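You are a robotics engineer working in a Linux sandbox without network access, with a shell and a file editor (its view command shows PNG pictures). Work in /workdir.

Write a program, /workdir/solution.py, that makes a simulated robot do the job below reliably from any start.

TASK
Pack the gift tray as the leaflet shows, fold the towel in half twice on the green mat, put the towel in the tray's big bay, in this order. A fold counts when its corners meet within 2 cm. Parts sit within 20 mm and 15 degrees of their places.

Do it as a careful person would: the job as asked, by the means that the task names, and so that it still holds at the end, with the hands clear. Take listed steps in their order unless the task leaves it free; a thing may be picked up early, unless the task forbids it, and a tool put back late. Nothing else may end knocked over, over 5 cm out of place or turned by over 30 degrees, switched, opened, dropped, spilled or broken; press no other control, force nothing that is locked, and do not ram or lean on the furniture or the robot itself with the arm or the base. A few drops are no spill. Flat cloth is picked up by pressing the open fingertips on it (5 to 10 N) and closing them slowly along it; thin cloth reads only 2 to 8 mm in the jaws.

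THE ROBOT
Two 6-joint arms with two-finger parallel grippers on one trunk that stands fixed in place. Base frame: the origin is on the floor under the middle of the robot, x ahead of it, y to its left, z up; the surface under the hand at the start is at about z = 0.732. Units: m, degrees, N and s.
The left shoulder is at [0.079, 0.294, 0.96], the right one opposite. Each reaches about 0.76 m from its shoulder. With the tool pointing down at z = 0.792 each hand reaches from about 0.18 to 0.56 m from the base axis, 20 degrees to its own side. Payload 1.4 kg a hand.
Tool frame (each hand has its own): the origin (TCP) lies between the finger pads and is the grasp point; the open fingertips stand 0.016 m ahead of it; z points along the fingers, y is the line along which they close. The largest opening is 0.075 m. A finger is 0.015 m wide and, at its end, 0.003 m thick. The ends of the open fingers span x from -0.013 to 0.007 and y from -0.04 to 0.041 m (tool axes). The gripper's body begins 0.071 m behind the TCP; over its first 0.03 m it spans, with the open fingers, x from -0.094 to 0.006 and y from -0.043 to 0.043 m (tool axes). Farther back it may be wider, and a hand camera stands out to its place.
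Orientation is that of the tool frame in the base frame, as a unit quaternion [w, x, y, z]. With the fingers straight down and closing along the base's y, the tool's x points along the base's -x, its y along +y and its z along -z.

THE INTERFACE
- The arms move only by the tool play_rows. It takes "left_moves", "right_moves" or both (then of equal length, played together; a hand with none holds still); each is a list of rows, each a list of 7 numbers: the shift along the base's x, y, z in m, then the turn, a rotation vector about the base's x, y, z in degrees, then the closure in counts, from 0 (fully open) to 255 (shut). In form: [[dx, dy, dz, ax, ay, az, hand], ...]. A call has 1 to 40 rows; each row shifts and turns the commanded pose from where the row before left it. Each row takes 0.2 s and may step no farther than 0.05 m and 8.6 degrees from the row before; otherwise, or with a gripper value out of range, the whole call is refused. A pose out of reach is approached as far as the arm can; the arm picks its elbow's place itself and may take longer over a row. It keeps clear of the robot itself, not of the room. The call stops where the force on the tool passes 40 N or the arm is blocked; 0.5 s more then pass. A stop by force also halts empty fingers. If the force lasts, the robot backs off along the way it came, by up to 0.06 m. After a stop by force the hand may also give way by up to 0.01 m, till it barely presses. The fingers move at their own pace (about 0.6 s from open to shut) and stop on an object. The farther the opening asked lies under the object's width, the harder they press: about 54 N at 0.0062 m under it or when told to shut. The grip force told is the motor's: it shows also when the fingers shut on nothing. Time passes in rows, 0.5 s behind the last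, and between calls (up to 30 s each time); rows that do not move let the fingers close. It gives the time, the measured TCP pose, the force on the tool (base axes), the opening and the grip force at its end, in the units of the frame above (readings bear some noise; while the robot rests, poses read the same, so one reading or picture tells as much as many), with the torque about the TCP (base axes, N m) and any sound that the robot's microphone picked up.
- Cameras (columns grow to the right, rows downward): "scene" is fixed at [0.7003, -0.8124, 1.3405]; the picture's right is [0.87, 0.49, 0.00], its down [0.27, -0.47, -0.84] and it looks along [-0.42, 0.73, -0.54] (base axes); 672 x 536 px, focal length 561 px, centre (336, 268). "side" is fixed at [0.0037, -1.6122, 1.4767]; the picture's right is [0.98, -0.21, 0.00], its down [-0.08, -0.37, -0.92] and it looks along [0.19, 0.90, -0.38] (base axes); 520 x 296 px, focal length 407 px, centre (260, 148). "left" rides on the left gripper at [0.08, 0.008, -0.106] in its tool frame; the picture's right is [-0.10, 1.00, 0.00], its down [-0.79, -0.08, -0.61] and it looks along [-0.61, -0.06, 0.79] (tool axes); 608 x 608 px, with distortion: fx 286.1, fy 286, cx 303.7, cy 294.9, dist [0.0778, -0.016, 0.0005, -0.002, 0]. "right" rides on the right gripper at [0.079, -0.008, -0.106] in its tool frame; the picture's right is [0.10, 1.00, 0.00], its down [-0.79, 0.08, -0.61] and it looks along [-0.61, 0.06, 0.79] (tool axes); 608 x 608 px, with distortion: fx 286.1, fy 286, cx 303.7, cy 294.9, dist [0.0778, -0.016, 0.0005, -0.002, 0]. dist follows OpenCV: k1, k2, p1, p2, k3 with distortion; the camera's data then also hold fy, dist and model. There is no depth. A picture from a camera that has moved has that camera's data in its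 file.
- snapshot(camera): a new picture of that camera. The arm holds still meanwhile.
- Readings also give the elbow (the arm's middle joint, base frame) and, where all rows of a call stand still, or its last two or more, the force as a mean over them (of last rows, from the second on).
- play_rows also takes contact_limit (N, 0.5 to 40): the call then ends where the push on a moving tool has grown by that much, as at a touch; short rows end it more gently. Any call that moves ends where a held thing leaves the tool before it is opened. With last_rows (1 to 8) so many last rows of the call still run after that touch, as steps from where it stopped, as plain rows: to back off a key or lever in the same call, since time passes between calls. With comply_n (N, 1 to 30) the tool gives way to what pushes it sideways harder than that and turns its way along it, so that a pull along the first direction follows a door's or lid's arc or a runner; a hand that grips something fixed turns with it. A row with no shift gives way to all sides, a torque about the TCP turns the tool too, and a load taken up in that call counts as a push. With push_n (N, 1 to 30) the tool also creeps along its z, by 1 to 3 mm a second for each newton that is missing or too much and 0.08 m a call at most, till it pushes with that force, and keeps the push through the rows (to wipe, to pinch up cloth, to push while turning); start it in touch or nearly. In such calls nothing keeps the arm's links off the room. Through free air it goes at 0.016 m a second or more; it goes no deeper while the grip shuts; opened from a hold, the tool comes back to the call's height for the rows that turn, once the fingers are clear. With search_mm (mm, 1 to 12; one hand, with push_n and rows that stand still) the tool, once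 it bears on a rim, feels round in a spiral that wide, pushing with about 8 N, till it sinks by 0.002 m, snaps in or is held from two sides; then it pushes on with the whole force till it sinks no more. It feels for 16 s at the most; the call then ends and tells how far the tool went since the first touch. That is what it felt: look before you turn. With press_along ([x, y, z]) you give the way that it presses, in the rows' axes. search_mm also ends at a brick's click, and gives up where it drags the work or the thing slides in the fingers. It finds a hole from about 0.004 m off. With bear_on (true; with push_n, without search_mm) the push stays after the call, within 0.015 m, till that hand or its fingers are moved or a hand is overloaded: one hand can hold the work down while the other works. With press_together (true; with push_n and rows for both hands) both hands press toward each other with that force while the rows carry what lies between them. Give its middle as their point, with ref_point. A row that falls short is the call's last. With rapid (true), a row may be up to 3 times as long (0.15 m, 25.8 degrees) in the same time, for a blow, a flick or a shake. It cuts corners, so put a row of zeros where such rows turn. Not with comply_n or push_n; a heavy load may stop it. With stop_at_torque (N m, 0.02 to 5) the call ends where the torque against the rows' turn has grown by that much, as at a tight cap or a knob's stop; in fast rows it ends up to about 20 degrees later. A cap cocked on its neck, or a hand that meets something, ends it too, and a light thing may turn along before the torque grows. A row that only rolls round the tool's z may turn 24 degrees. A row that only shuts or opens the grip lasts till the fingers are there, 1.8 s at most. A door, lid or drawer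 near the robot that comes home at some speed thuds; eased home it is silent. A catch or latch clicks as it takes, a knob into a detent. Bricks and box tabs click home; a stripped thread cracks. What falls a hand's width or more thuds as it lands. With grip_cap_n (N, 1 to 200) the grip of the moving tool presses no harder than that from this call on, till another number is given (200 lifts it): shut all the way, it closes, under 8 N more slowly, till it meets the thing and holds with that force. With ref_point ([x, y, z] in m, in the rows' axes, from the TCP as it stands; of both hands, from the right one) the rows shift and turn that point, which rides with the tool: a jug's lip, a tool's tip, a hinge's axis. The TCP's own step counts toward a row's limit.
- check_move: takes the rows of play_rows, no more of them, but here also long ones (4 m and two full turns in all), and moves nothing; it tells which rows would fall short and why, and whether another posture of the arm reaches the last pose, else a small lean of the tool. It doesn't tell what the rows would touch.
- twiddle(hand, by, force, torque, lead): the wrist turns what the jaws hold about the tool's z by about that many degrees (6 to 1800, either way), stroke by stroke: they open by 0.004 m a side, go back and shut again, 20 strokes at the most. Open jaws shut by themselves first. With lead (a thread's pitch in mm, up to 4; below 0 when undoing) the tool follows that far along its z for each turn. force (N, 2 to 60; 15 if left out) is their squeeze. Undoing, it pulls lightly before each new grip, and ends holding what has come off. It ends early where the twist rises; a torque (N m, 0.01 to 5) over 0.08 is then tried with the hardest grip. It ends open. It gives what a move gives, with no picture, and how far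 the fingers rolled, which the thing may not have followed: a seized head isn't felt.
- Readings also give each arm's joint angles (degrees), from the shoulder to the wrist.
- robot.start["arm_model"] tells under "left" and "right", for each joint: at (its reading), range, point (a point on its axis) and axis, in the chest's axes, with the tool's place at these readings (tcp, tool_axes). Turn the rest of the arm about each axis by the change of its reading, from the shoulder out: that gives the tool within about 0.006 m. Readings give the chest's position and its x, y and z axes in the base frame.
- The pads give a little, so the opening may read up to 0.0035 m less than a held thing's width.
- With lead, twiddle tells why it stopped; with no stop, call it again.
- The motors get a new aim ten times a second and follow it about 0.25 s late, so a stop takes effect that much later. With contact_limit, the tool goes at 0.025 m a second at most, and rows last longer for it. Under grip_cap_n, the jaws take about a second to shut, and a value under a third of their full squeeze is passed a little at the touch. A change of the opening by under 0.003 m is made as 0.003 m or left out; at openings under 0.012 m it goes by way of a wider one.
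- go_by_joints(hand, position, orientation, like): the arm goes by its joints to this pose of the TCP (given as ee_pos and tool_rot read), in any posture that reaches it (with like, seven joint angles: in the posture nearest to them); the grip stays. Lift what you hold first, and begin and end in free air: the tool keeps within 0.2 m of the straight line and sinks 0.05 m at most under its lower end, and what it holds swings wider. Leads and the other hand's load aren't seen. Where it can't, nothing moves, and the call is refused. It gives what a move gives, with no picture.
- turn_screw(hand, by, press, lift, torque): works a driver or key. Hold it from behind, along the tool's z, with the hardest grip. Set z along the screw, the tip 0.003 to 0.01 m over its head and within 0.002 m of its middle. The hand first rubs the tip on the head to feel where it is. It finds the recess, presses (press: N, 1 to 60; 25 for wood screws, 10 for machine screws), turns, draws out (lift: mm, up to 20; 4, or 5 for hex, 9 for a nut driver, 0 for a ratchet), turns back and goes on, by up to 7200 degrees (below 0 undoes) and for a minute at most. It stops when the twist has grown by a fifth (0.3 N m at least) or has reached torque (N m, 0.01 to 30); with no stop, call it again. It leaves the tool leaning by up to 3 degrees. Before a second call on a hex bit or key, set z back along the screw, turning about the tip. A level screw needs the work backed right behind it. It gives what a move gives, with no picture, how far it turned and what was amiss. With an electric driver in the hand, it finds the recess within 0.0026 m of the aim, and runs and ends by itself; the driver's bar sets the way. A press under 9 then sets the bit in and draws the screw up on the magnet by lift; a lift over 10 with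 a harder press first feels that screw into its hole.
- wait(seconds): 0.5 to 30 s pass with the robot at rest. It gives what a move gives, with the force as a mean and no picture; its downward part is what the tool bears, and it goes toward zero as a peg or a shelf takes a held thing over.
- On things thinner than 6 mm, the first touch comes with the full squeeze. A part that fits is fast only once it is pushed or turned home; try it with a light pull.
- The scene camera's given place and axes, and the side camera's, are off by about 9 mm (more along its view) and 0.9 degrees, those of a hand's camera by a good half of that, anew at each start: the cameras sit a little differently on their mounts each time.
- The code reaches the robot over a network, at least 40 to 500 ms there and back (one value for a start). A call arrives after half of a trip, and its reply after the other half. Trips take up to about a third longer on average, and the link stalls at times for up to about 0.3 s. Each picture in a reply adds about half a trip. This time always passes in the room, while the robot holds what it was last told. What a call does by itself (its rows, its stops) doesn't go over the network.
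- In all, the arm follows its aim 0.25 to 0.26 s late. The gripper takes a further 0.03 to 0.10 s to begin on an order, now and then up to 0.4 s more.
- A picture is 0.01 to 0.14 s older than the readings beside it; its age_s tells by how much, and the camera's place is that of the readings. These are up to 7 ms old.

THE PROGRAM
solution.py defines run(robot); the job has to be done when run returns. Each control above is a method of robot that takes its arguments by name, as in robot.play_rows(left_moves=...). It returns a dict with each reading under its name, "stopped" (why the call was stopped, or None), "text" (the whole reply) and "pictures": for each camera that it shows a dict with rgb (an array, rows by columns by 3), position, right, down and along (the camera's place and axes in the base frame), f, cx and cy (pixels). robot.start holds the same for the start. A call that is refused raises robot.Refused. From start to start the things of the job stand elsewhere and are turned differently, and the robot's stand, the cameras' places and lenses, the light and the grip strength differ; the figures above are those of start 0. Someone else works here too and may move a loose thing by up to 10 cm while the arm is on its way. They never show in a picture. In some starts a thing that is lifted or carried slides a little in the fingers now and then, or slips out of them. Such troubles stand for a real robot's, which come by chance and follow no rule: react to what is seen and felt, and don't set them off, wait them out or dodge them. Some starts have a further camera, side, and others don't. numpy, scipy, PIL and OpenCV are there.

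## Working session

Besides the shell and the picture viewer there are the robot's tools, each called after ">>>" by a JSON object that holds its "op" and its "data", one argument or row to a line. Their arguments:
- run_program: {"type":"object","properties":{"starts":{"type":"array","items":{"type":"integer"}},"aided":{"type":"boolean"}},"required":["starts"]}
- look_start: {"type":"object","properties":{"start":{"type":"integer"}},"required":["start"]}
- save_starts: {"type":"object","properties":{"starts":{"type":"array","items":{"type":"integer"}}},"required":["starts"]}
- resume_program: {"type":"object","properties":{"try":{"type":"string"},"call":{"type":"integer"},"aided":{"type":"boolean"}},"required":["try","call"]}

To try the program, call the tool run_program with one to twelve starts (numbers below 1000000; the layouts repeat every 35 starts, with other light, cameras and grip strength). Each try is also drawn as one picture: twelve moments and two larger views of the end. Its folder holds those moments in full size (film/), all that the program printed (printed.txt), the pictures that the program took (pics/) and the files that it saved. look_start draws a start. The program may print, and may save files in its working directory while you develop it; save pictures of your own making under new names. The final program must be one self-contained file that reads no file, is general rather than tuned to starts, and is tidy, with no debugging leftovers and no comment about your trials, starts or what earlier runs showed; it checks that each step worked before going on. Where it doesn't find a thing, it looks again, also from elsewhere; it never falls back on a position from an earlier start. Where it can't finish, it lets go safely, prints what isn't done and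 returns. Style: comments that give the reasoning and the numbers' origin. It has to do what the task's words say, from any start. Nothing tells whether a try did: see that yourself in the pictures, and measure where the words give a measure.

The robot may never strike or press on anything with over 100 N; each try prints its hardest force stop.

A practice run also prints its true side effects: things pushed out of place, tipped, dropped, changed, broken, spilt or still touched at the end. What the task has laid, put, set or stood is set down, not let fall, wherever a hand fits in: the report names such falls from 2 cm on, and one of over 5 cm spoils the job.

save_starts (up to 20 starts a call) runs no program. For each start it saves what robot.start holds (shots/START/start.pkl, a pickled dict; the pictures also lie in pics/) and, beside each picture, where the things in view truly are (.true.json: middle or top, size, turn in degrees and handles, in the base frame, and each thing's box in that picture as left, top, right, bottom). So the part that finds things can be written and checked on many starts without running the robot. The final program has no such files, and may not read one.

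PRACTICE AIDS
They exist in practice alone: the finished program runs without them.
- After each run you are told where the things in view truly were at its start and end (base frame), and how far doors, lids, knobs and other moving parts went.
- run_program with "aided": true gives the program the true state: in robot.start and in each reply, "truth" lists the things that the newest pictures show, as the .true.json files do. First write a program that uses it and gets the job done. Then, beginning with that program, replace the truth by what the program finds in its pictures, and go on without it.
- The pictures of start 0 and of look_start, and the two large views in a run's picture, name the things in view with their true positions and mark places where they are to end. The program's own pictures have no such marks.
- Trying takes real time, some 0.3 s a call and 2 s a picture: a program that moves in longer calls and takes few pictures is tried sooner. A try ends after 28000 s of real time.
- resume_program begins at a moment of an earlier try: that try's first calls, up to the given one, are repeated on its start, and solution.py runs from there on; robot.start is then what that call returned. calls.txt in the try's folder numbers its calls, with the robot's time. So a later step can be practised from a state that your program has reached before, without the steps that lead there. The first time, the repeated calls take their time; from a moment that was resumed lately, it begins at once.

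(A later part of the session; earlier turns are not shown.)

```bash
cd /workdir && cat src/k_towel.py
```

```text
# ---------------------------------------------------------------------------------------------
# The towel
# ---------------------------------------------------------------------------------------------

LAYER, LOOSE_LAYER = 0.0033, 0.006       # one layer of the towel, pressed and lying loose
OUTSIDE = 0.008          # the outer fingertip lands on the mat this far beyond the edge it pinches
PRESS = {"push_n": 7, "press_along": [0, 0, -1]}      # in the middle of the range that picks up flat cloth
# By the number of layers: how far from the corner the edge is pinched, the opening it takes to
# gather all the layers, the least that the jaws read when they hold them, and how far beyond the
# fingertips the edge comes to lie when they let go.
Bite = collections.namedtuple("Bite", "inset opening least flap pinned release")
BITES = {1: Bite(0.030, 0.032, 0.0015, 0.007, False, [(0.044, 0.07)]),
         2: Bite(0.040, 0.046, 0.0052, 0.026, True, [(0.015, 0.008), (0.031, 0.012), (0.057, 0.05)]),
         4: Bite(0.050, 0.074, 0.0098, 0.060, False, [(OPEN, 0.07)])}
Hold = collections.namedtuple("Hold", "inset farthest")
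# The towel's edges, by the way they face in its own axes. Two of them add up to a corner.
FAR, NEAR, LEFT, RIGHT = np.array([(1, 0), (-1, 0), (0, 1), (0, -1)])
CORNERS = list(itertools.product((-1, 1), repeat=2))
HOP_STEPS = 24
BAY_MIDDLE, BAY_HALF = np.array([0.0, 0.090]), np.array([0.130, 0.090])      # the big bay, in the tray's axes


def patch(origin, first, second, cells, spacing):
    """Points on a grid that reaches so many cells to both sides of its origin, along two directions."""
    u, v = np.mgrid[-cells[0]:cells[0] + 1, -cells[1]:cells[1] + 1] * spacing
    return origin + u[..., None] * first + v[..., None] * second


def fingertips(tool):
    return carry(tool, (0, 0, FINGERTIP_Z))


def steepest_first(views, point):
    """The views that look down on a point within 53 degrees of the vertical."""
    slopes = [(-unit(point - view.camera[:3, 3])[2], view) for view in views]
    return [view for slope, view in sorted(slopes, key=lambda pair: -pair[0]) if slope > 0.6]


def hop(start, end, height):
    """Tool poses that take a pinched edge over: low, so that the layer below is not dragged along."""
    length = np.linalg.norm((end - start)[:2, 3])
    return [shifted(blend(start, end, share), min(height, 1.2 * share * length, (1 - share) * length) * UP)
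            for share in np.linspace(0, 1, HOP_STEPS + 1)[1:]]


class Towel:
    """The towel on the mat: a rectangle with its x away from the robot, of one or more layers."""

    def __init__(self, scene):
        self.scene, self.arms = scene, scene.arms
        self.layers, self.half = 1, TOWEL_HALF
        self.frame, self.space, self.views, self.corners = None, None, [], {}

    def direction(self, facing):
        return self.frame[:3, :2] @ facing

    def corner(self, outward, along):
        return self.corners[tuple(outward + along)]

    # ---- Seeing it

    def covers(self, view, points):
        """1 at points of the mat that a view shows under the towel, -1 at bare ones, 0 at hidden ones.

        Glare on the table is as white as the stripes, so off the mat only blue counts.
        """
        on_mat = (np.abs(carry(inverse(self.arms.calibration.mat), points)[..., :2]) < MAT_HALF - 0.002).all(-1)
        cloth, blue = (np.float32(view.clear * (2.0 * mask - 1)) for mask in (~(view.green | view.table | view.wood), view.blue))
        # A point is under the towel only if the towel is seen above it at all heights of the pile.
        levels = [view.project(points + height * UP) for height in (0.001, self.layers * LOOSE_LAYER - 0.001)]
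        return np.min([np.where(on_mat, sample(cloth, pixels), sample(blue, pixels)) for pixels in levels], axis=0)

    def find_corner(self, views, guess, which):
        """The corner within 4 cm of a guess; None if no view shows one.

        A square of cloth with a bare border on two sides scores 1, a straight edge only 0.75.
        """
        points = patch(guess, *(self.frame[:3, :2] * which).T, (54, 54), 0.001)
        u, v = np.mgrid[-14:15, -14:15]
        inside, border = np.maximum(u, v) < 0, (np.maximum(u, v) > 0) & (np.maximum(u, v) < 7)
        for view in steepest_first(views, guess):
            covered = self.covers(view, points)
            scores = sum(cv2.filter2D(np.float32(sign * covered > 0.5), -1, part / part.sum() / 2)
                         for sign, part in ((1, inside), (-1, border)))[14:-14, 14:-14]
            if scores.max() > 0.86:
                return points[14:-14, 14:-14][scores > scores.max() - 0.005].mean(0)
        return None

    def find_edge(self, views, point, outward):
        """Where the towel ends on a line through a point, within 2 cm of it; None if no view shows it."""
        points = patch(point, self.direction(outward), np.cross(UP, self.direction(outward)), (48, 24), 0.0005)
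        for view in steepest_first(views, point):
            covered = self.covers(view, points).mean(1)
            k = covered.cumsum().argmax()
            if 8 <= k < len(covered) - 9 and covered[k - 8:k].mean() > 0.3 and covered[k + 1:k + 9].mean() < -0.3:
                return points[k:k + 2].mean((0, 1))
        return None

    def measure(self):
        """Look at the towel from above, find its rectangle, and then each of the corners."""
        self.space, self.views = self.scene.space(), []

        def look_at(spot, distance):
            self.views += filter(None, [self.scene.look_at(spot, distance, steep=True)])

        for side in (LEFT, RIGHT):
            look_at(carry(self.frame, np.r_[0.6 * side * self.half, 0]), 0.28)
        points = np.dstack([TABLE_GRID.points, np.full(TABLE_GRID.shape, MAT_Z)])
        covered = sum((self.covers(view, points) for view in self.views), np.zeros(TABLE_GRID.shape))
        covered[(np.abs(TABLE_GRID.local(self.arms.calibration.mat)) > MAT_HALF + 0.005).any(-1)] = -0.5
        x, y, yaw = find_rectangle(covered, self.half, yaw_of(self.frame) + np.arange(-30, 31, 2))
        self.frame = flat_pose(x, y, MAT_Z, yaw)
        beyond = (np.abs(TABLE_GRID.local(self.frame)) - self.half).max(-1)
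        if max(np.sum(covered[beyond < -0.012] < -0.5), np.sum(covered[beyond > 0.02] > 0.5)) > 0.03 * np.sum(beyond < 0):
            raise Trouble("the towel does not lie on the mat as it should")
        for which in CORNERS:
            guess = carry(self.frame, np.r_[which * self.half, 0])
            if self.find_corner(self.views, guess, which) is None:
                look_at(guess, 0.2)
            self.corners[which] = guess
            self.update_corner(self.views, which)

    def edge_point(self, outward, along):
        """The point of the edge that faces `outward` that is a bite's inset from the edge `along`."""
        point = self.corner(outward, along) - BITES[self.layers].inset * self.direction(along)
        found = self.find_edge(self.views, point, outward)
        return point if found is None else found

    def update_corner(self, views, which):
        """Where layers lie askew, their corner is taken to be where their outermost edges cross."""
        found = self.find_corner(views, self.corners[tuple(which)], which)
        corner = self.corners[tuple(which)] if found is None else found
        for outward, along in itertools.permutations(np.diag(which)):
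            point = corner - 0.02 * self.direction(along)
            edge = self.find_edge(views, point, outward)
            corner = corner if edge is None else corner + edge - point
        self.corners[tuple(which)] = corner

    # ---- Holding it

    def usable(self, hand, tool, opening):
        """Whether the arm can come down to this pose at the cloth."""
        path = self.arms.reach(hand, [shifted(tool, height * UP) for height in (0.0, 0.008, 0.05)], room=3.0)
        return path is not None and all(self.arms.headroom(hand, joints, self.space, margin, width) > 0 for joints, margin, width
                                        in zip(path[1:], (0.004, TRAVEL_MARGIN), (opening, OPEN)))

    def pinch_pose(self, hand, outward, along, skews):
        """The pose in which a hand pinches an edge, facing along it, and its skew.

        The hand is banked so that one fingertip is on the mat and the other on the cloth. It is
        tilted, and turned outwards by a skew, as far as the arm needs to reach.
        """
        opening, side = BITES[self.layers].opening, outward[1] * along[0] - outward[0] * along[1]
        point = self.edge_point(outward, along) + (0.001 + self.layers * LAYER / 2) * UP
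        bank = math.degrees(math.asin(self.layers * LAYER / opening))
        for skew, tilt in sorted(itertools.product(skews, range(-24, 45, 4)), key=lambda a: a[0] + 1.2 * abs(a[1] - 8)):
            closing = rot_z(-side * skew) @ self.direction(outward)
            tool = tip_pose(point + (OUTSIDE - opening / 2) * closing,
                            math.degrees(math.atan2(closing[1], closing[0])) + 90 * side, tilt, side * bank)
            if self.usable(hand, tool, opening):
                return tool, skew
        raise Trouble(f"the {hand} hand cannot reach the towel's edge")

    def gather(self, hands, outward, **options):
        """Shut the jaws step by step while the hands follow their outer fingers; tells why it stopped.

        So the inner fingertip pins the cloth to the mat: dragged along, it would slip on it. The
        steps are 4 mm, but under 12 mm they are 6: there, the gripper may leave a small one out.
        """
        arms, bite, poses = self.arms, BITES[self.layers], {}
        steps = np.r_[np.arange(max(arms.opening[hand] for hand in hands) - 0.004, 0.011, -0.004), 0.006, 0, 0]
        steps = np.repeat(steps, 1 + bite.pinned)      # the hand follows a row after each step
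        for hand in hands:
            way = arms.tool(hand)[:3, 1] * np.sign(arms.tool(hand)[:3, 1] @ self.direction(outward))
            changes = np.minimum(np.maximum(steps[:-1], bite.least) - arms.opening[hand], 0)
            poses[hand] = [pose(bite.pinned * change / 2 * way) for change in np.r_[0, 0, changes]]
        return arms.send(poses, dict.fromkeys(hands, steps), **options)

    def pinch(self, outward, corners, tools):
        """Gather an edge between the fingertips and lift it a little.

        Returns how far from its corner each hand holds it; None if one holds nothing.
        """
        arms, bite, hands = self.arms, BITES[self.layers], list(tools)
        for hand in HANDS:
            if hand != hands[0]:
                arms.travel(hand, PARKED[hand], self.space)
        for hand, along in corners.items():
            arms.travel(hand, arms.reach(hand, [shifted(tools[hand], 0.05 * UP)])[0], self.space)
            planned, view = self.edge_point(outward, along), self.scene.look(hand)
            seen = self.find_edge([view], planned, outward)
            if seen is not None and np.linalg.norm(seen - planned) > 0.012:
                return None
        arms.grip(hands, bite.opening, rows=2)
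        for height in (0.008, 0.008, 0.0):
            arms.move({hand: [shifted(tool, height * UP)] for hand, tool in tools.items()}, pace=0.3)
        arms.grip(hands, bite.opening, rows=5, **PRESS)
        insets = {hand: (self.corner(outward, along) - fingertips(arms.tool(hand))) @ self.direction(along)
                  for hand, along in corners.items()}
        if self.gather(hands, outward):      # the press stays while the jaws shut, unless a stop ends it
            self.gather(hands, outward, **PRESS)
        track = {hand: [fingertips(arms.tool(hand))] for hand in hands}
        for _ in range(2):      # the first stroke may do no more than take back the press
            arms.move({hand: [shifted(arms.tool(hand), (tools[hand][2, 3] + 0.02 - arms.tool(hand)[2, 3]) * UP)]
                       for hand in hands}, pace=0.3)
            for hand in hands:
                track[hand].append(fingertips(arms.tool(hand)))
        if self.holds(hands):
            return {hand: Hold(insets[hand], max(track[hand], key=self.direction(outward).dot)) for hand in hands}
        self.let_go(tools)
        return None

    def holds(self, hands):
        return all(self.arms.opening[hand] > BITES[self.layers].least and self.arms.squeeze[hand] > 5 for hand in hands)

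    def let_go(self, tools):
        """Lay the pinched cloth down at these poses, open the jaws slowly and rise from it."""
        arms = self.arms
        for _ in range(2):
            arms.move({hand: [tool] for hand, tool in tools.items()}, pace=0.3)
        for opening, height in BITES[self.layers].release:
            arms.grip(list(tools), opening, rows=4)
            for hand in tools:
                arms.rise(hand, height)

    def left_behind(self, view, outward, along):
        """Whether a view shows cloth still lying at a corner that should have been lifted."""
        inward = -self.direction(outward), -self.direction(along)
        return self.covers(view, patch(self.corner(outward, along) + 0.012 * sum(inward), *inward, (8, 8), 0.001)).mean() > 0.6

    # ---- Folding it

    def landing_point(self, outward, along, inset, flap):
        """Where the fingertips have to go for the corner they hold to meet the opposite one."""
        offset = self.direction(flap * outward - inset * along)
        return self.corner(-outward, along) + offset + (0.007 + self.layers * LAYER) * UP

    def flap(self, outward, along, hold):
        """How far beyond the fingertips a held edge will come to lie.

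        A single layer is gathered now more, now less. But the pinch draws it taut, so what is
        missing between the opposite edge and the fingertips is in the jaws; 0.7 of that unrolls.
        """
        if self.layers > 1:
            return BITES[self.layers].flap
        taut = (hold.farthest - self.corner(-outward, along)) @ self.direction(outward)
        return 0.7 * np.clip(2 * np.abs(outward) @ self.half - taut, 0.010, 0.032)

    def landing_pose(self, hand, outward, along, start, skew, height):
        """The pose in which a hand lays the edge it has pinched on the opposite one.

        Turned over, the cloth has its skew mirrored. The hand leans so that the edge falls outwards.
        """
        side, across = outward[1] * along[0] - outward[0] * along[1], self.direction(outward)
        point = self.landing_point(outward, along, BITES[self.layers].inset, BITES[self.layers].flap)
        heading = math.degrees(math.atan2(across[1], across[0]))
        options = itertools.product(range(-10, 50, 5), range(-40, 25, 5), range(-24, 45, 4))
        for turn, bank, tilt in sorted(options, key=lambda a: 1.5 * abs(a[0] - skew) + abs(a[1] - 15) + abs(a[2] - 8)):
            tool = tip_pose(point, heading + side * (90 + turn), tilt, -side * bank)
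            if self.usable(hand, tool, 0.03) and self.arms.reach(hand, hop(start, tool, height), -1.0) is not None:
                return tool
        raise Trouble(f"the {hand} hand cannot lay the towel's edge down")

    def draw_in(self, outward, corners):
        """Pull the pinched towel until its other end is 3 cm inside the mat; returns the shift.

        That end is pinched next, and a fingertip that lands beside the mat catches on its rim.
        """
        mat = self.arms.calibration.mat
        end = min(carry(inverse(mat), self.corner(-outward, along))[:2] @ outward for along in corners.values())
        pull = self.direction(outward) * np.clip(0.03 - end - np.abs(outward) @ MAT_HALF, 0, 0.05)
        self.arms.move({hand: [shifted(self.arms.tool(hand), pull)] for hand in corners}, pace=0.2)
        self.corners = {which: corner + pull for which, corner in self.corners.items()}
        return pull

    def try_to_fold(self, outward, corners, skews, height, bias):
        """One attempt at a fold. If the cloth is not held, it is laid back; tells whether it is over."""
        arms, starts, ends = self.arms, {}, {}
        for hand, along in corners.items():
            starts[hand], skew = self.pinch_pose(hand, outward, along, skews)
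            ends[hand] = self.landing_pose(hand, outward, along, starts[hand], skew, height)
        holds = self.pinch(outward, corners, starts)
        if holds is None:
            return False
        if self.layers > 1:
            pull = self.draw_in(outward, corners)
            starts, ends = ({hand: shifted(tools[hand], pull) for hand in corners} for tools in (starts, ends))
        paths = {hand: hop(arms.tool(hand), ends[hand], height) for hand in corners}
        last = round(0.075 / self.half[abs(outward[1])] / 2 * HOP_STEPS)      # the steps of the last 75 mm
        arms.move({hand: path[:-last] for hand, path in paths.items()}, pace=0.4)
        # The lower layer slides on the mat as it is pinched and lifted, so see where it is now.
        shifts, lost = {}, not self.holds(corners)
        for hand, along in corners.items():
            view = self.scene.look(hand)
            self.update_corner([view], along - outward)
            lost |= self.left_behind(view, outward, along)
            landing = self.landing_point(outward, along, holds[hand].inset, self.flap(outward, along, holds[hand]))
            shifts[hand] = (landing + self.direction(bias[hand]) - fingertips(ends[hand])) * (1, 1, 0)
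        if lost:
            arms.move({hand: hop(arms.tool(hand), starts[hand], 0.02) for hand in corners}, pace=0.4)
            self.let_go(starts)
            return False
        for hand, shift in shifts.items():
            paths[hand] = [shifted(tool, share * shift) for tool, share in zip(paths[hand][-last:], np.linspace(0.4, 1, last))]
        arms.move(paths, pace=0.3)
        self.let_go({hand: path[-1] for hand, path in paths.items()})
        return True

    def fold(self, outward, corners, skews, height, bias):
        """Take the edge that faces `outward` over to the opposite one; each hand holds one corner."""
        for _ in range(4):
            if self.try_to_fold(outward, corners, skews, height, bias):
                break
            self.measure()
        else:
            raise Trouble("the towel could not be held")
        self.frame = shifted(self.frame, -self.direction(outward * self.half / 2))
        self.layers, self.half = 2 * self.layers, self.half * (1 - np.abs(outward) / 2)
        self.measure()

    def fold_first(self):
        """The far edge onto the near one, with both hands.

        The hands part by 6 mm to take up slack. The upper layer is laid a little to the right, as
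        the second fold will push its left edge out by 16 mm on the inside of the bend.
        """
        self.frame = self.arms.calibration.mat
        self.measure()
        self.fold(FAR, {"right": RIGHT, "left": LEFT}, range(0, 50, 5), 0.055,
                  {"right": 0.014 * RIGHT + 0.008 * NEAR, "left": 0.008 * RIGHT})

    def fold_second(self):
        """The left end onto the right one, held near its loose corners."""
        self.fold(LEFT, {"left": NEAR}, [0], 0.08, {"left": 0.003 * RIGHT + 0.001 * NEAR})

    # ---- Putting it in the tray

    def hanging_pose(self, point, heading, lean=0):
        """The pose in which the right hand holds the towel at this point, as near to this lean as it can."""
        options = itertools.product(range(-20, 50, 5), range(-45, 46, 5))
        for tilt, bank in sorted(options, key=lambda a: abs(a[0] - 5) + abs(a[1] - lean)):
            tool = tip_pose(point, heading, tilt, bank)
            joints = self.arms.reach("right", [tool], room=4.0)
            if joints is not None and self.arms.headroom("right", joints[0], self.space, 0.004, 0.012) > 0:
                return tool
        raise Trouble("the right hand cannot carry the towel to the tray")

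    def try_to_lift(self):
        """Pinch the end with the four corners and peel it up; tells whether the towel hangs from the hand."""
        arms, tools = self.arms, {"right": self.pinch_pose("right", RIGHT, NEAR, [0])[0]}
        spot = self.edge_point(RIGHT, NEAR) + self.direction(0.09 * LEFT)
        peeled, hanging = (self.hanging_pose(spot + height * UP, yaw_of(self.frame)) for height in (0.075, 0.205))
        if self.pinch(RIGHT, {"right": NEAR}, tools) is None:
            return False
        arms.move({"right": [peeled]}, pace=0.4)
        if self.left_behind(self.scene.look("right"), RIGHT, NEAR) or not self.holds(["right"]):
            self.let_go(tools)
            return False
        arms.move({"right": [hanging]}, pace=0.5)
        return True

    def stow(self):
        """Lay the hanging towel along the big bay, its crease first, so that the corners stay together."""
        arms, tray, bite = self.arms, self.arms.calibration.tray, BITES[self.layers]
        # The towel hangs with its middle under the jaws, and ends with its middle in that of the bay.
        x, y = self.half[1] - bite.flap - 0.003, BAY_MIDDLE[1] - self.half[0] + bite.inset
        way = [(x - 0.125, BAY_MIDDLE[1], 0.2, 0), (x - 0.125, BAY_MIDDLE[1], 0.145, 0), (x, y, 0.028, 12)]
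        over, touching, laid = (self.hanging_pose(carry(tray, point), yaw_of(tray) + 90, lean) for *point, lean in way)
        for _ in range(4):
            if self.try_to_lift():
                break
            self.measure()
        else:
            raise Trouble("the folded towel could not be held")
        arms.follow({"right": joint_line(arms.joints["right"], arms.reach("right", [over])[0])}, pace=0.5)
        arms.move({"right": pose_line(over, touching, laid)[1:]}, pace=0.3)
        self.let_go({"right": laid})
        self.check_stowed()

    def check_stowed(self):
        """The folded towel has to hide its own area of the bay's floor, and nothing of the rim."""
        tray = self.arms.calibration.tray
        view = self.scene.look_at(carry(tray, np.r_[BAY_MIDDLE, 0]), 0.28, steep=True) or self.scene.look("right")
        cells = patch(np.r_[BAY_MIDDLE, TRAY_TOP_Z - TRAY_FLOOR_Z], *np.eye(3)[:2], (53, 37), 0.0025)
        beyond = (np.abs(cells[..., :2] - BAY_MIDDLE) - BAY_HALF).max(-1)
        pale = view.shares[..., 2] - view.shares[..., 0] > -0.03      # blue or white, unlike wood
        on_rim, inside = (sample(np.float32(mask), view.project(carry(tray, cells - drop * UP)))
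                          for mask, drop in ((view.blue, 0.0), (pale, 0.014)))
        share = inside[beyond < 0].mean() * BAY_HALF.prod() / self.half.prod()
        if on_rim[beyond > 0].mean() > 0.1 or not 0.85 < share < 1.3:
            raise Trouble("the towel does not lie folded in the big bay")
```

```bash
cd /workdir && cat src/l_job.py && cat dev/build.py dev/e12.py dev/e15.py dev/e17.py dev/spy.py dev/aid.py; wc -l src/*
```

```text
# ---------------------------------------------------------------------------------------------
# The job
# ---------------------------------------------------------------------------------------------

def check_tray(scene):
    """Look over the packed parts, since one may have pushed another, and set right what is amiss."""
    for _ in range(3):
        view = scene.look_at(carry(scene.arms.calibration.tray, (0.02, -0.09, 0)), 0.28, steep=True)
        if view is None or all(scene.recheck(part, view) and scene.is_packed(part) for part in scene.parts):
            return
        for part in scene.parts:
            pack(scene, part)


def withdraw(scene):
    """Set down what a hand still holds, and take both hands well clear."""
    arms, space = scene.arms, scene.space()
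    for hand in HANDS:
        with contextlib.suppress(Trouble, arms.robot.Refused):
            if arms.squeeze[hand] > 5:
                arms.rise(hand, 0.015 - space.headroom(carry(arms.tool(hand), hand_points(OPEN)), 0.0), pace=0.2)
                arms.grip([hand], OPEN, rows=4)
            if arms.tool(hand)[2, 3] < SAFE_Z - 0.01:
                arms.rise(hand, SAFE_Z - arms.tool(hand)[2, 3])
            arms.travel(hand, PARKED[hand], space)


def run(robot):
    scene = Scene(Arms(robot))
    towel = Towel(scene)
    steps = [("finding the things", scene.explore)]
    steps += [(f"packing the {part.name}", functools.partial(pack, scene, part)) for part in scene.parts]
    steps += [("checking the tray", functools.partial(check_tray, scene)), ("the first fold", towel.fold_first),
              ("the second fold", towel.fold_second), ("putting the towel in the big bay", towel.stow)]
    try:
        while steps:
            steps[0][1]()
            steps.pop(0)
    except (Trouble, robot.Refused) as trouble:
        print(f"Stopped because {trouble}. Not done: {', '.join(name for name, _ in steps)}.")
    finally:
        withdraw(scene)
import glob,sys
def source(upto='z'):
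    return ''.join(open(f).read() for f in sorted(glob.glob('/workdir/src/[a-z]_*.py')) if f.split('/')[-1][0]<=upto)
def load(upto='z'):
    import types; m=types.ModuleType('sol'); sys.modules['sol']=m; open('/workdir/dev/_sol.py','w').write(source(upto)); exec(compile(source(upto),'/workdir/dev/_sol.py','exec'),m.__dict__); return m
if __name__=='__main__':
    s=source()
    for f in sys.argv[1:]: s+='\n'+open('/workdir/dev/'+f).read()
    open('/workdir/solution.py','w').write(s)
def mm(arms,p): return (carry(inverse(arms.calibration.mat),p)*1e3).round(1).tolist()
def tcorners(tap,arms,label='',snap=False):
    if snap and 'towel' in tap.T: tap.snapshot('scene')
    if 'towel' not in tap.T: return np.zeros((4,3))
    t=tap.T['towel']; G=gauge(arms,tap.T); c=carry(G,np.array(t.get('own_corners') or t['corners']))
    L=carry(inverse(arms.calibration.mat),c)*1e3; d=lambda i,j:(L[i]-L[j])[:2].round().astype(int).tolist()
    out('TOWEL',label,L.round().astype(int).tolist(),'c1-c0',d(1,0),'c2-c3',d(2,3),'c2-c0',d(2,0),'c3-c0',d(3,0))
    return L
def flat_spread(L): return round(max(np.linalg.norm((a-b)[:2]) for a in L for b in L))
def _meas(T,a,r,t):
    f=inverse(T.arms.calibration.mat)@T.frame; out('MEASURED',T.layers,(f[:2,3]*1e3).round(),round(yaw_of(f),1),[mm(T.arms,c)[:2] for c in T.corners.values()]); tcorners(T.arms.robot,T.arms,'m%d'%T.layers)
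    T.arms.robot.log[-1].update(towel=(T.layers,T.frame,T.half))
spy(Towel,'measure',_meas)
def _pinch(T,a,r,t):
    out('PINCH' if r else '!PINCH FAILED',T.layers,[T.arms.opening[h] for h in a[2]],r and {h:round(p.inset*1e3,1) for h,p in r.items()},'corners',[mm(T.arms,T.corner(a[0],al))[:2] for al in a[1].values()])
spy(Towel,'pinch',_pinch)
spy(Towel,'left_behind',lambda T,a,r,t:r and out('!LEFT BEHIND'))
def _pose(T,a,r,t,n):
    R=(r[0] if isinstance(r,tuple) else r); out(n,a[0] if isinstance(a[0],str) else '',mm(T.arms,carry(R,(0,0,.016))),'z',R[:3,2].round(2),'y',R[:3,1].round(2),r[1] if isinstance(r,tuple) else '')
for _n in ('pinch_pose','landing_pose','hanging_pose'): spy(Towel,_n,lambda T,a,r,t,_n=_n:_pose(T,a,r,t,_n))
_look=Scene.look
def _tl(s,h):
    v=_look(s,h)
    if getattr(s,'tw',0) and s.arms.opening[h]<.015: tcorners(s.arms.robot,s.arms,'held'); out('  tip',mm(s.arms,carry(v.tool,(0,0,.016))))
    return v
Scene.look=_tl
_grip=Arms.grip
def _tg(s,hands,opening,rows=1,**o):
    rel=rows==4 and opening>.04 and 'towel' in s.robot.T and getattr(s,'tw',0)
    if rel:
        for h in hands: s.picture(h)
        tcorners(s.robot,s,'landed'); out('  LANDED',{h:mm(s,carry(s.tool(h),(0,0,.016))) for h in hands})
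    return _grip(s,hands,opening,rows,**o)
Arms.grip=_tg
def variant(options):
    import os,random; v=random.Random(os.urandom(8)).choice(options); out('VARIANT',v); print('V',v,end=' '); return v
def towel_part(tap,sc):
    arms=sc.arms; sc.tw=arms.tw=1; T=Towel(sc); T.measure(); checkpoint(tap,T)
    T.fold(FAR,{'right':RIGHT,'left':LEFT},range(0,50,5),.055,{'right':.012*RIGHT,'left':.003*RIGHT}); checkpoint(tap,T); L=tcorners(tap,arms); print('F1',(L[1]-L[0])[:2].round(),(L[2]-L[3])[:2].round(),end=' ')
    T.fold(LEFT,{'left':NEAR},[0],.08,{'left':.001*RIGHT}); checkpoint(tap,T); L=tcorners(tap,arms); print('F2',(L[1:]-L[0])[:,:2].round().astype(int).tolist(),flat_spread(L),end=' ')
    globals()['PEEL']=variant((0.,.05,.09)); T.stow(); sc.look_at(carry(arms.calibration.tray,(0,.09,0)),.28,steep=True); L=tcorners(tap,arms,'stowed'); print('S',(L[1:]-L[0])[:,:2].round().astype(int).tolist(),flat_spread(L))
    for h in HANDS: sc.go(h,PARKED[h])
def experiment(tap,arms):
    sc=Scene(arms); sc.explore(); towel_part(tap,sc)
# the whole job, with logs
import resource
SC=[]
spy(Scene,'__init__',lambda s,a,r,t:SC.append(s))
def rss(): return resource.getrusage(resource.RUSAGE_SELF).ru_maxrss//1024
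spy(Scene,'explore',lambda s,a,r,t:(checkpoint(s.arms.robot,s),out('RSS',rss())))
_pack=pack
def pack(sc,p): _pack(sc,p); checkpoint(sc.arms.robot,sc)
def _f1(T,a,r,t): L=tcorners(T.arms.robot,T.arms); out('F1',(L[1]-L[0])[:2].round(),(L[2]-L[3])[:2].round()); checkpoint(T.arms.robot,T)
def _f2(T,a,r,t): L=tcorners(T.arms.robot,T.arms); out('F2',(L[1:]-L[0])[:,:2].round().astype(int).tolist(),flat_spread(L)); checkpoint(T.arms.robot,T)
def _st(T,a,r,t): L=tcorners(T.arms.robot,T.arms); out('FS',(L[1:]-L[0])[:,:2].round().astype(int).tolist(),flat_spread(L))
spy(Towel,'fold_first',_f1); spy(Towel,'fold_second',_f2); spy(Towel,'stow',_st)
def experiment(tap,arms):
    try: real_run(tap)
    except Exception: out(traceback.format_exc()); print(traceback.format_exc()[-300:])
    out('RSS',rss()); tap.snapshot('scene'); sc=SC[0]; txt=[]
    for p in sc.parts:
        F,t=part_truth(tap,sc.arms,p)
        if F is not None: F=inverse(sc.arms.calibration.tray)@F; txt+=[p.name,((F[:2,3]-p.place)*1e3).round(),round(yaw_of(F))]
    out('PARTS',*txt); return sc.arms
# towel only, with structured records
import random,os
R=random.Random(os.urandom(8)); REC=[]
def local(arms,F): return inverse(arms.calibration.mat)@F
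def rec(kind,T,hands=(),snap=False,**k):
    arms=T.arms; tap=arms.robot
    if snap:
        for h in hands: T.scene.look(h)
    t=tap.T.get('towel'); c=None if t is None else carry(inverse(arms.calibration.mat)@gauge(arms,tap.T),np.array(t.get('own_corners') or t['corners']))
    REC.append(dict(kind=kind,n=tap.n,layers=T.layers,truth=c,frame=local(arms,T.frame),seen={w:carry(inverse(arms.calibration.mat),p) for w,p in T.corners.items()},
        tool={h:local(arms,arms.tool(h)) for h in hands},w={h:arms.opening[h] for h in hands},G={h:arms.squeeze[h] for h in hands},F={h:arms.force[h] for h in hands},J={h:arms.joints[h] for h in hands},mat=arms.calibration.mat,tray=arms.calibration.tray,**k))
    pickle.dump(dict(rec=REC,V=VAR),open('rec.pkl','wb'))
TW=[]; VAR={}
spy(Towel,'__init__',lambda T,a,r,t:TW.append(T))
spy(Towel,'measure',lambda T,a,r,t:rec('measured',T))
spy(Towel,'pinch',lambda T,a,r,t:rec('pinched',T,list(a[2]),snap=bool(r),ok=r and {h:(p.inset,carry(inverse(T.arms.calibration.mat),p.farthest)) for h,p in r.items()},planned={h:local(T.arms,p) for h,p in a[2].items()}))
spy(Towel,'let_go',lambda T,a,r,t:rec('left',T,list(a[0]),planned={h:local(T.arms,p) for h,p in a[0].items()}))
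spy(Towel,'stow',lambda T,a,r,t:rec('stowed',T))
_send=Arms.send
def _s(s,poses,openings,**o):
    hs=list(poses); last=openings[hs[0]][-1]; T=TW and TW[-1].frame is not None and TW[-1]
    shut=T and last==0 and s.opening[hs[0]]>.025; opens=T and last>0 and s.asked_opening[hs[0]]==0
    if shut: rec('pressed',T,hs)
    if opens: rec('landed',T,hs,snap=True)
    r=_send(s,poses,openings,**o)
    if shut: rec('shut',T,hs,stopped=r)
    if opens: rec('opened',T,hs)
    return r
Arms.send=_s
def _f1(T,a,r,t): L=tcorners(T.arms.robot,T.arms); out('F1',(L[1]-L[0])[:2].round(),(L[2]-L[3])[:2].round())
def _f2(T,a,r,t): L=tcorners(T.arms.robot,T.arms); out('F2',(L[1:]-L[0])[:,:2].round().astype(int).tolist(),flat_spread(L))
def _st(T,a,r,t): L=tcorners(T.arms.robot,T.arms); out('FS',(L[1:]-L[0])[:,:2].round().astype(int).tolist(),flat_spread(L))
spy(Towel,'fold_first',_f1); spy(Towel,'fold_second',_f2); spy(Towel,'stow',_st)
def choose(): pass
def experiment(tap,arms):
    choose(); out('VARIANT',VAR); sc=Scene(arms); sc.explore(); T=Towel(sc); checkpoint(tap,T)
    T.fold_first(); T.fold_second(); T.stow(); withdraw(sc)
# ---- logs what the program believes against the truth (if aided)
def part_truth(tap,arms,part,like=None):
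    n=NAMES[['left slide','right slide','soap','brush','bottle'].index(part.name)]; t=tap.T.get(n)
    if t is None or 'green mat' not in tap.T: return None,{}
    F=gauge(arms,tap.T)@flat_pose(*t['centre'][:2],t['foot_top_z'][0],t['yaw']+(90 if 'slide' in n else 0))
    if like is not None:
        F=min((F@flat_pose(0,0,0,u-part.turns[0]) for u in (part.turns if len(part.turns)<4 else range(360))),key=lambda f:gap(f,like)[1])
    return F,t
def show(F): return 'None' if F is None else '(%.0f,%.0f,%.0f|%.0f t%.0f)'%(*F[:3,3]*1e3,yaw_of(F),np.degrees(np.arccos(np.clip(F[2,2],-1,1))))
def perr(sc,part,P):
    if P is None: return 'LOST'
    F,t=part_truth(sc.arms.robot,sc.arms,part,P)
    if F is None: return show(P)
    e=(carry(P,part.middle)-carry(gauge(sc.arms,sc.arms.robot.T),t['centre']))*1e3
    return '%s err %s yaw %.0f truetilt %d'%(show(P),e.round().astype(int),yaw_of(inverse(F)@P),t['tilt'])
def spy(cls,name,after):
    f=getattr(cls,name)
    def g(self,*a,**k):
        t=time.process_time(); r=f(self,*a,**k); after(self,a,r,time.process_time()-t); return r
    setattr(cls,name,g)
def _mark(sc,part,kind,prior):
    sc.arms.robot.log[-1].update(part=part.name,kind=kind,prior=prior,state=sc.arms.calibration.state.copy())
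_last={}
spy(Scene,'match',lambda s,a,r,t:_last.__setitem__(a[0].name,r))
spy(Scene,'look',lambda s,a,r,t:s.arms.robot.log[-1].update(camera=r.camera,tool=r.tool,state=s.arms.calibration.state.copy(),poses={p.name:p.pose for p in s.parts}))
spy(Scene,'recheck',lambda s,a,r,t:(_mark(s,a[0],'rest',a[0].pose),out('RECHECK',a[0].name,r,perr(s,a[0],a[0].pose),'q%.2f s%.2f'%_last[a[0].name][2:],[(p.name,'q%.2f s%.2f'%_last[p.name][2:]) for p in s.parts if p.pose is None] or '')))
spy(Scene,'search',lambda s,a,r,t:out('SEARCHED',a[0].name,perr(s,a[0],a[0].pose),'%.0fs'%t))
spy(Scene,'examine',lambda s,a,r,t:out('EXAMINED',a[0].name,r,a[1].round(3)))
spy(Scene,"inspect",lambda s,a,r,t:out("INSPECTED",a[0].name,perr(s,a[0],a[0].pose),s.is_packed(a[0])))
spy(Scene,"follow_tray",lambda s,a,r,t:out("!TRAY",show(s.arms.calibration.tray)))
spy(Planner,"tug",lambda s,a,r,t:out("TUG",s.part.name,r and (r[0],r[2])))
spy(Scene,'explore',lambda s,a,r,t:[out('FOUND',p.name,perr(s,p,p.pose)) for p in s.parts]+[out('explore %.0fs'%t)])
def _slid(m,a,r,t):
    P=m.arms.tool(m.hand)@m.held; _mark(m.scene,m.part,'held',P); q=_last[m.part.name]
    out('SLID' if r else 'INHAND',m.part.name,perr(m.scene,m.part,P),'q%.2f s%.2f'%q[2:],'w',m.arms.opening[m.hand])
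spy(Move,'has_slid',_slid)
for _n in ('approach','close','carry','lower','deliver'): spy(Move,_n,lambda m,a,r,t,_n=_n:r or out('FAILED',_n,m.part.name))
spy(Part,'lose',lambda p,a,r,t:out('LOSE',p.name,p.hint.round(3)))
def _plan(P,a,pl,t):
    part=P.part
    if not pl: return out('PLAN NONE',part.name)
    g=part.grips[pl.grip]; T=part.pose@g
    out('PLAN',part.name,pl.hand,'c%.1f'%pl.cost,'tilt%d'%np.degrees(np.arcsin(-T[2,0])),'pin',((g[:3,3]+g[:3,:3]@PINCH)*1e3).round(),'hd%d'%np.degrees(np.arctan2(-g[0,1],g[1,1])),'w%d o%d'%(part.width(pl.grip)*1e3,pl.opening*1e3),'goal',show(pl.goal),'%.1fs'%t)
spy(Planner,'next_move',_plan)
def report(tap,sc):
    tap.snapshot('scene')
    for p in sc.parts:
        F,t=part_truth(tap,sc.arms,p)
        if F is not None: F=inverse(sc.arms.calibration.tray)@F; print(p.name,((F[:2,3]-p.place)*1e3).round(),round(yaw_of(F)),end='; ')
# ---- development harness (never part of the final program)
import pickle, time, traceback
np.set_printoptions(linewidth=220,suppress=True,precision=4)
def out(*a):
    with open('out.txt','a') as f: print(*a,file=f)
class Tap:
    """logs calls and keeps pictures"""
    def __init__(s,robot):
        s.robot=robot; s.start=robot.start; s.Refused=robot.Refused; s.log=[]; s.last=robot.start; s.T={}; s.n=0; s.t0=time.time(); s.note(robot.start)
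    def note(s,r):
        T=r.get('truth') or []; T=T['things'] if isinstance(T,dict) else T
        for t in T: s.T[t['name']]=t
        return T
    def play_rows(s,**k):
        t=time.time(); r=s.robot.play_rows(**k); s.last=r; s.n+=1
        hs=[h for h in HANDS if h+'_moves' in k]
        out('#%d t%.1f (%.0f+%.1f)'%(s.n,r['t'],t-s.t0,time.time()-t),len(k[hs[0]+'_moves']),{a:b for a,b in k.items() if 'moves' not in a} or '',*[x for h in hs for x in (h[0],r[h+'_ee_pos'],np.delete(r[h+'_joint angles'],2).round().astype(int),'F',r[h+'_contact_force'],'w',r[h+'_gripper_width'],r[h+'_grasp_force'])],r['stopped'] or '', [l for l in r['text'].split('\n') if 'sound' in l.lower() or 'heard' in l.lower()] or '')
        return r
    def snapshot(s,camera):
        t=time.time(); r=s.robot.snapshot(camera=camera); s.n+=1; T=s.note(r)
        s.log.append(dict(n=s.n,cam=camera,pic=dict(r['pictures'][camera]),truth=T,read={k:v for k,v in s.last.items() if k not in('pictures','truth','text')}))
        out('#%d snap'%s.n,camera,'idx',len(s.log)-1,'(%.1f)'%(time.time()-t))
        return r
    def save(s,**extra):
        pickle.dump(dict(log=s.log,T=s.T,**extra),open('log.pkl','wb'))
_pic=Arms.picture
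def _picture(self,hand):
    v=_pic(self,hand); self.robot.log[-1].update(joints=v.joints,slack=v.slack,opening=v.opening,view=None); return v
Arms.picture=_picture
def gauge(arms,T):
    m=T['green mat']; return arms.calibration.mat@inverse(flat_pose(*m['top'][:2],MAT_Z,wrap(m['yaw']+90,180)))
NAMES=['blue left-foot slide','blue right-foot slide','soap bar','nail brush','bubble bath']
real_run=run
def run(robot):
    tap=Tap(robot); arms=Arms(tap)
    try: arms=experiment(tap,arms) or arms
    except Exception: out(traceback.format_exc()); print(traceback.format_exc().strip().split("\n")[-1])
    tap.save(state=arms.calibration.state,cov=arms.calibration.covariance,gains=arms.gains)
def checkpoint(tap,obj):
    class P(pickle.Pickler):
        def persistent_id(s,o):
            if o is tap: return 'tap'
            if isinstance(o,type) and o.__name__ in globals() and globals()[o.__name__] is o: return 'cls:'+o.__name__
    with open('ck_%d.pkl'%tap.n,'wb') as f: P(f).dump((obj,tap.T))
    out('CHECKPOINT',tap.n)
def restore(tap,run,n):
    class U(pickle.Unpickler):
        def persistent_load(s,p): return tap if p=='tap' else globals()[p[4:]]
    obj,T=U(open(f'/workdir/runs/{run}/ck_{n}.pkl','rb')).load(); tap.T={**T,**tap.T}; tap.n=n; return obj
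   216 src/a_geom.py
   413 src/b_calib.py
   147 src/c_parts.py
    76 src/d_space.py
   232 src/e_arms.py
   115 src/f_survey.py
   220 src/g_sight.py
   256 src/h_scene.py
   219 src/i_plan.py
   220 src/j_pack.py
   393 src/k_towel.py
    44 src/l_job.py
  2551 total
```

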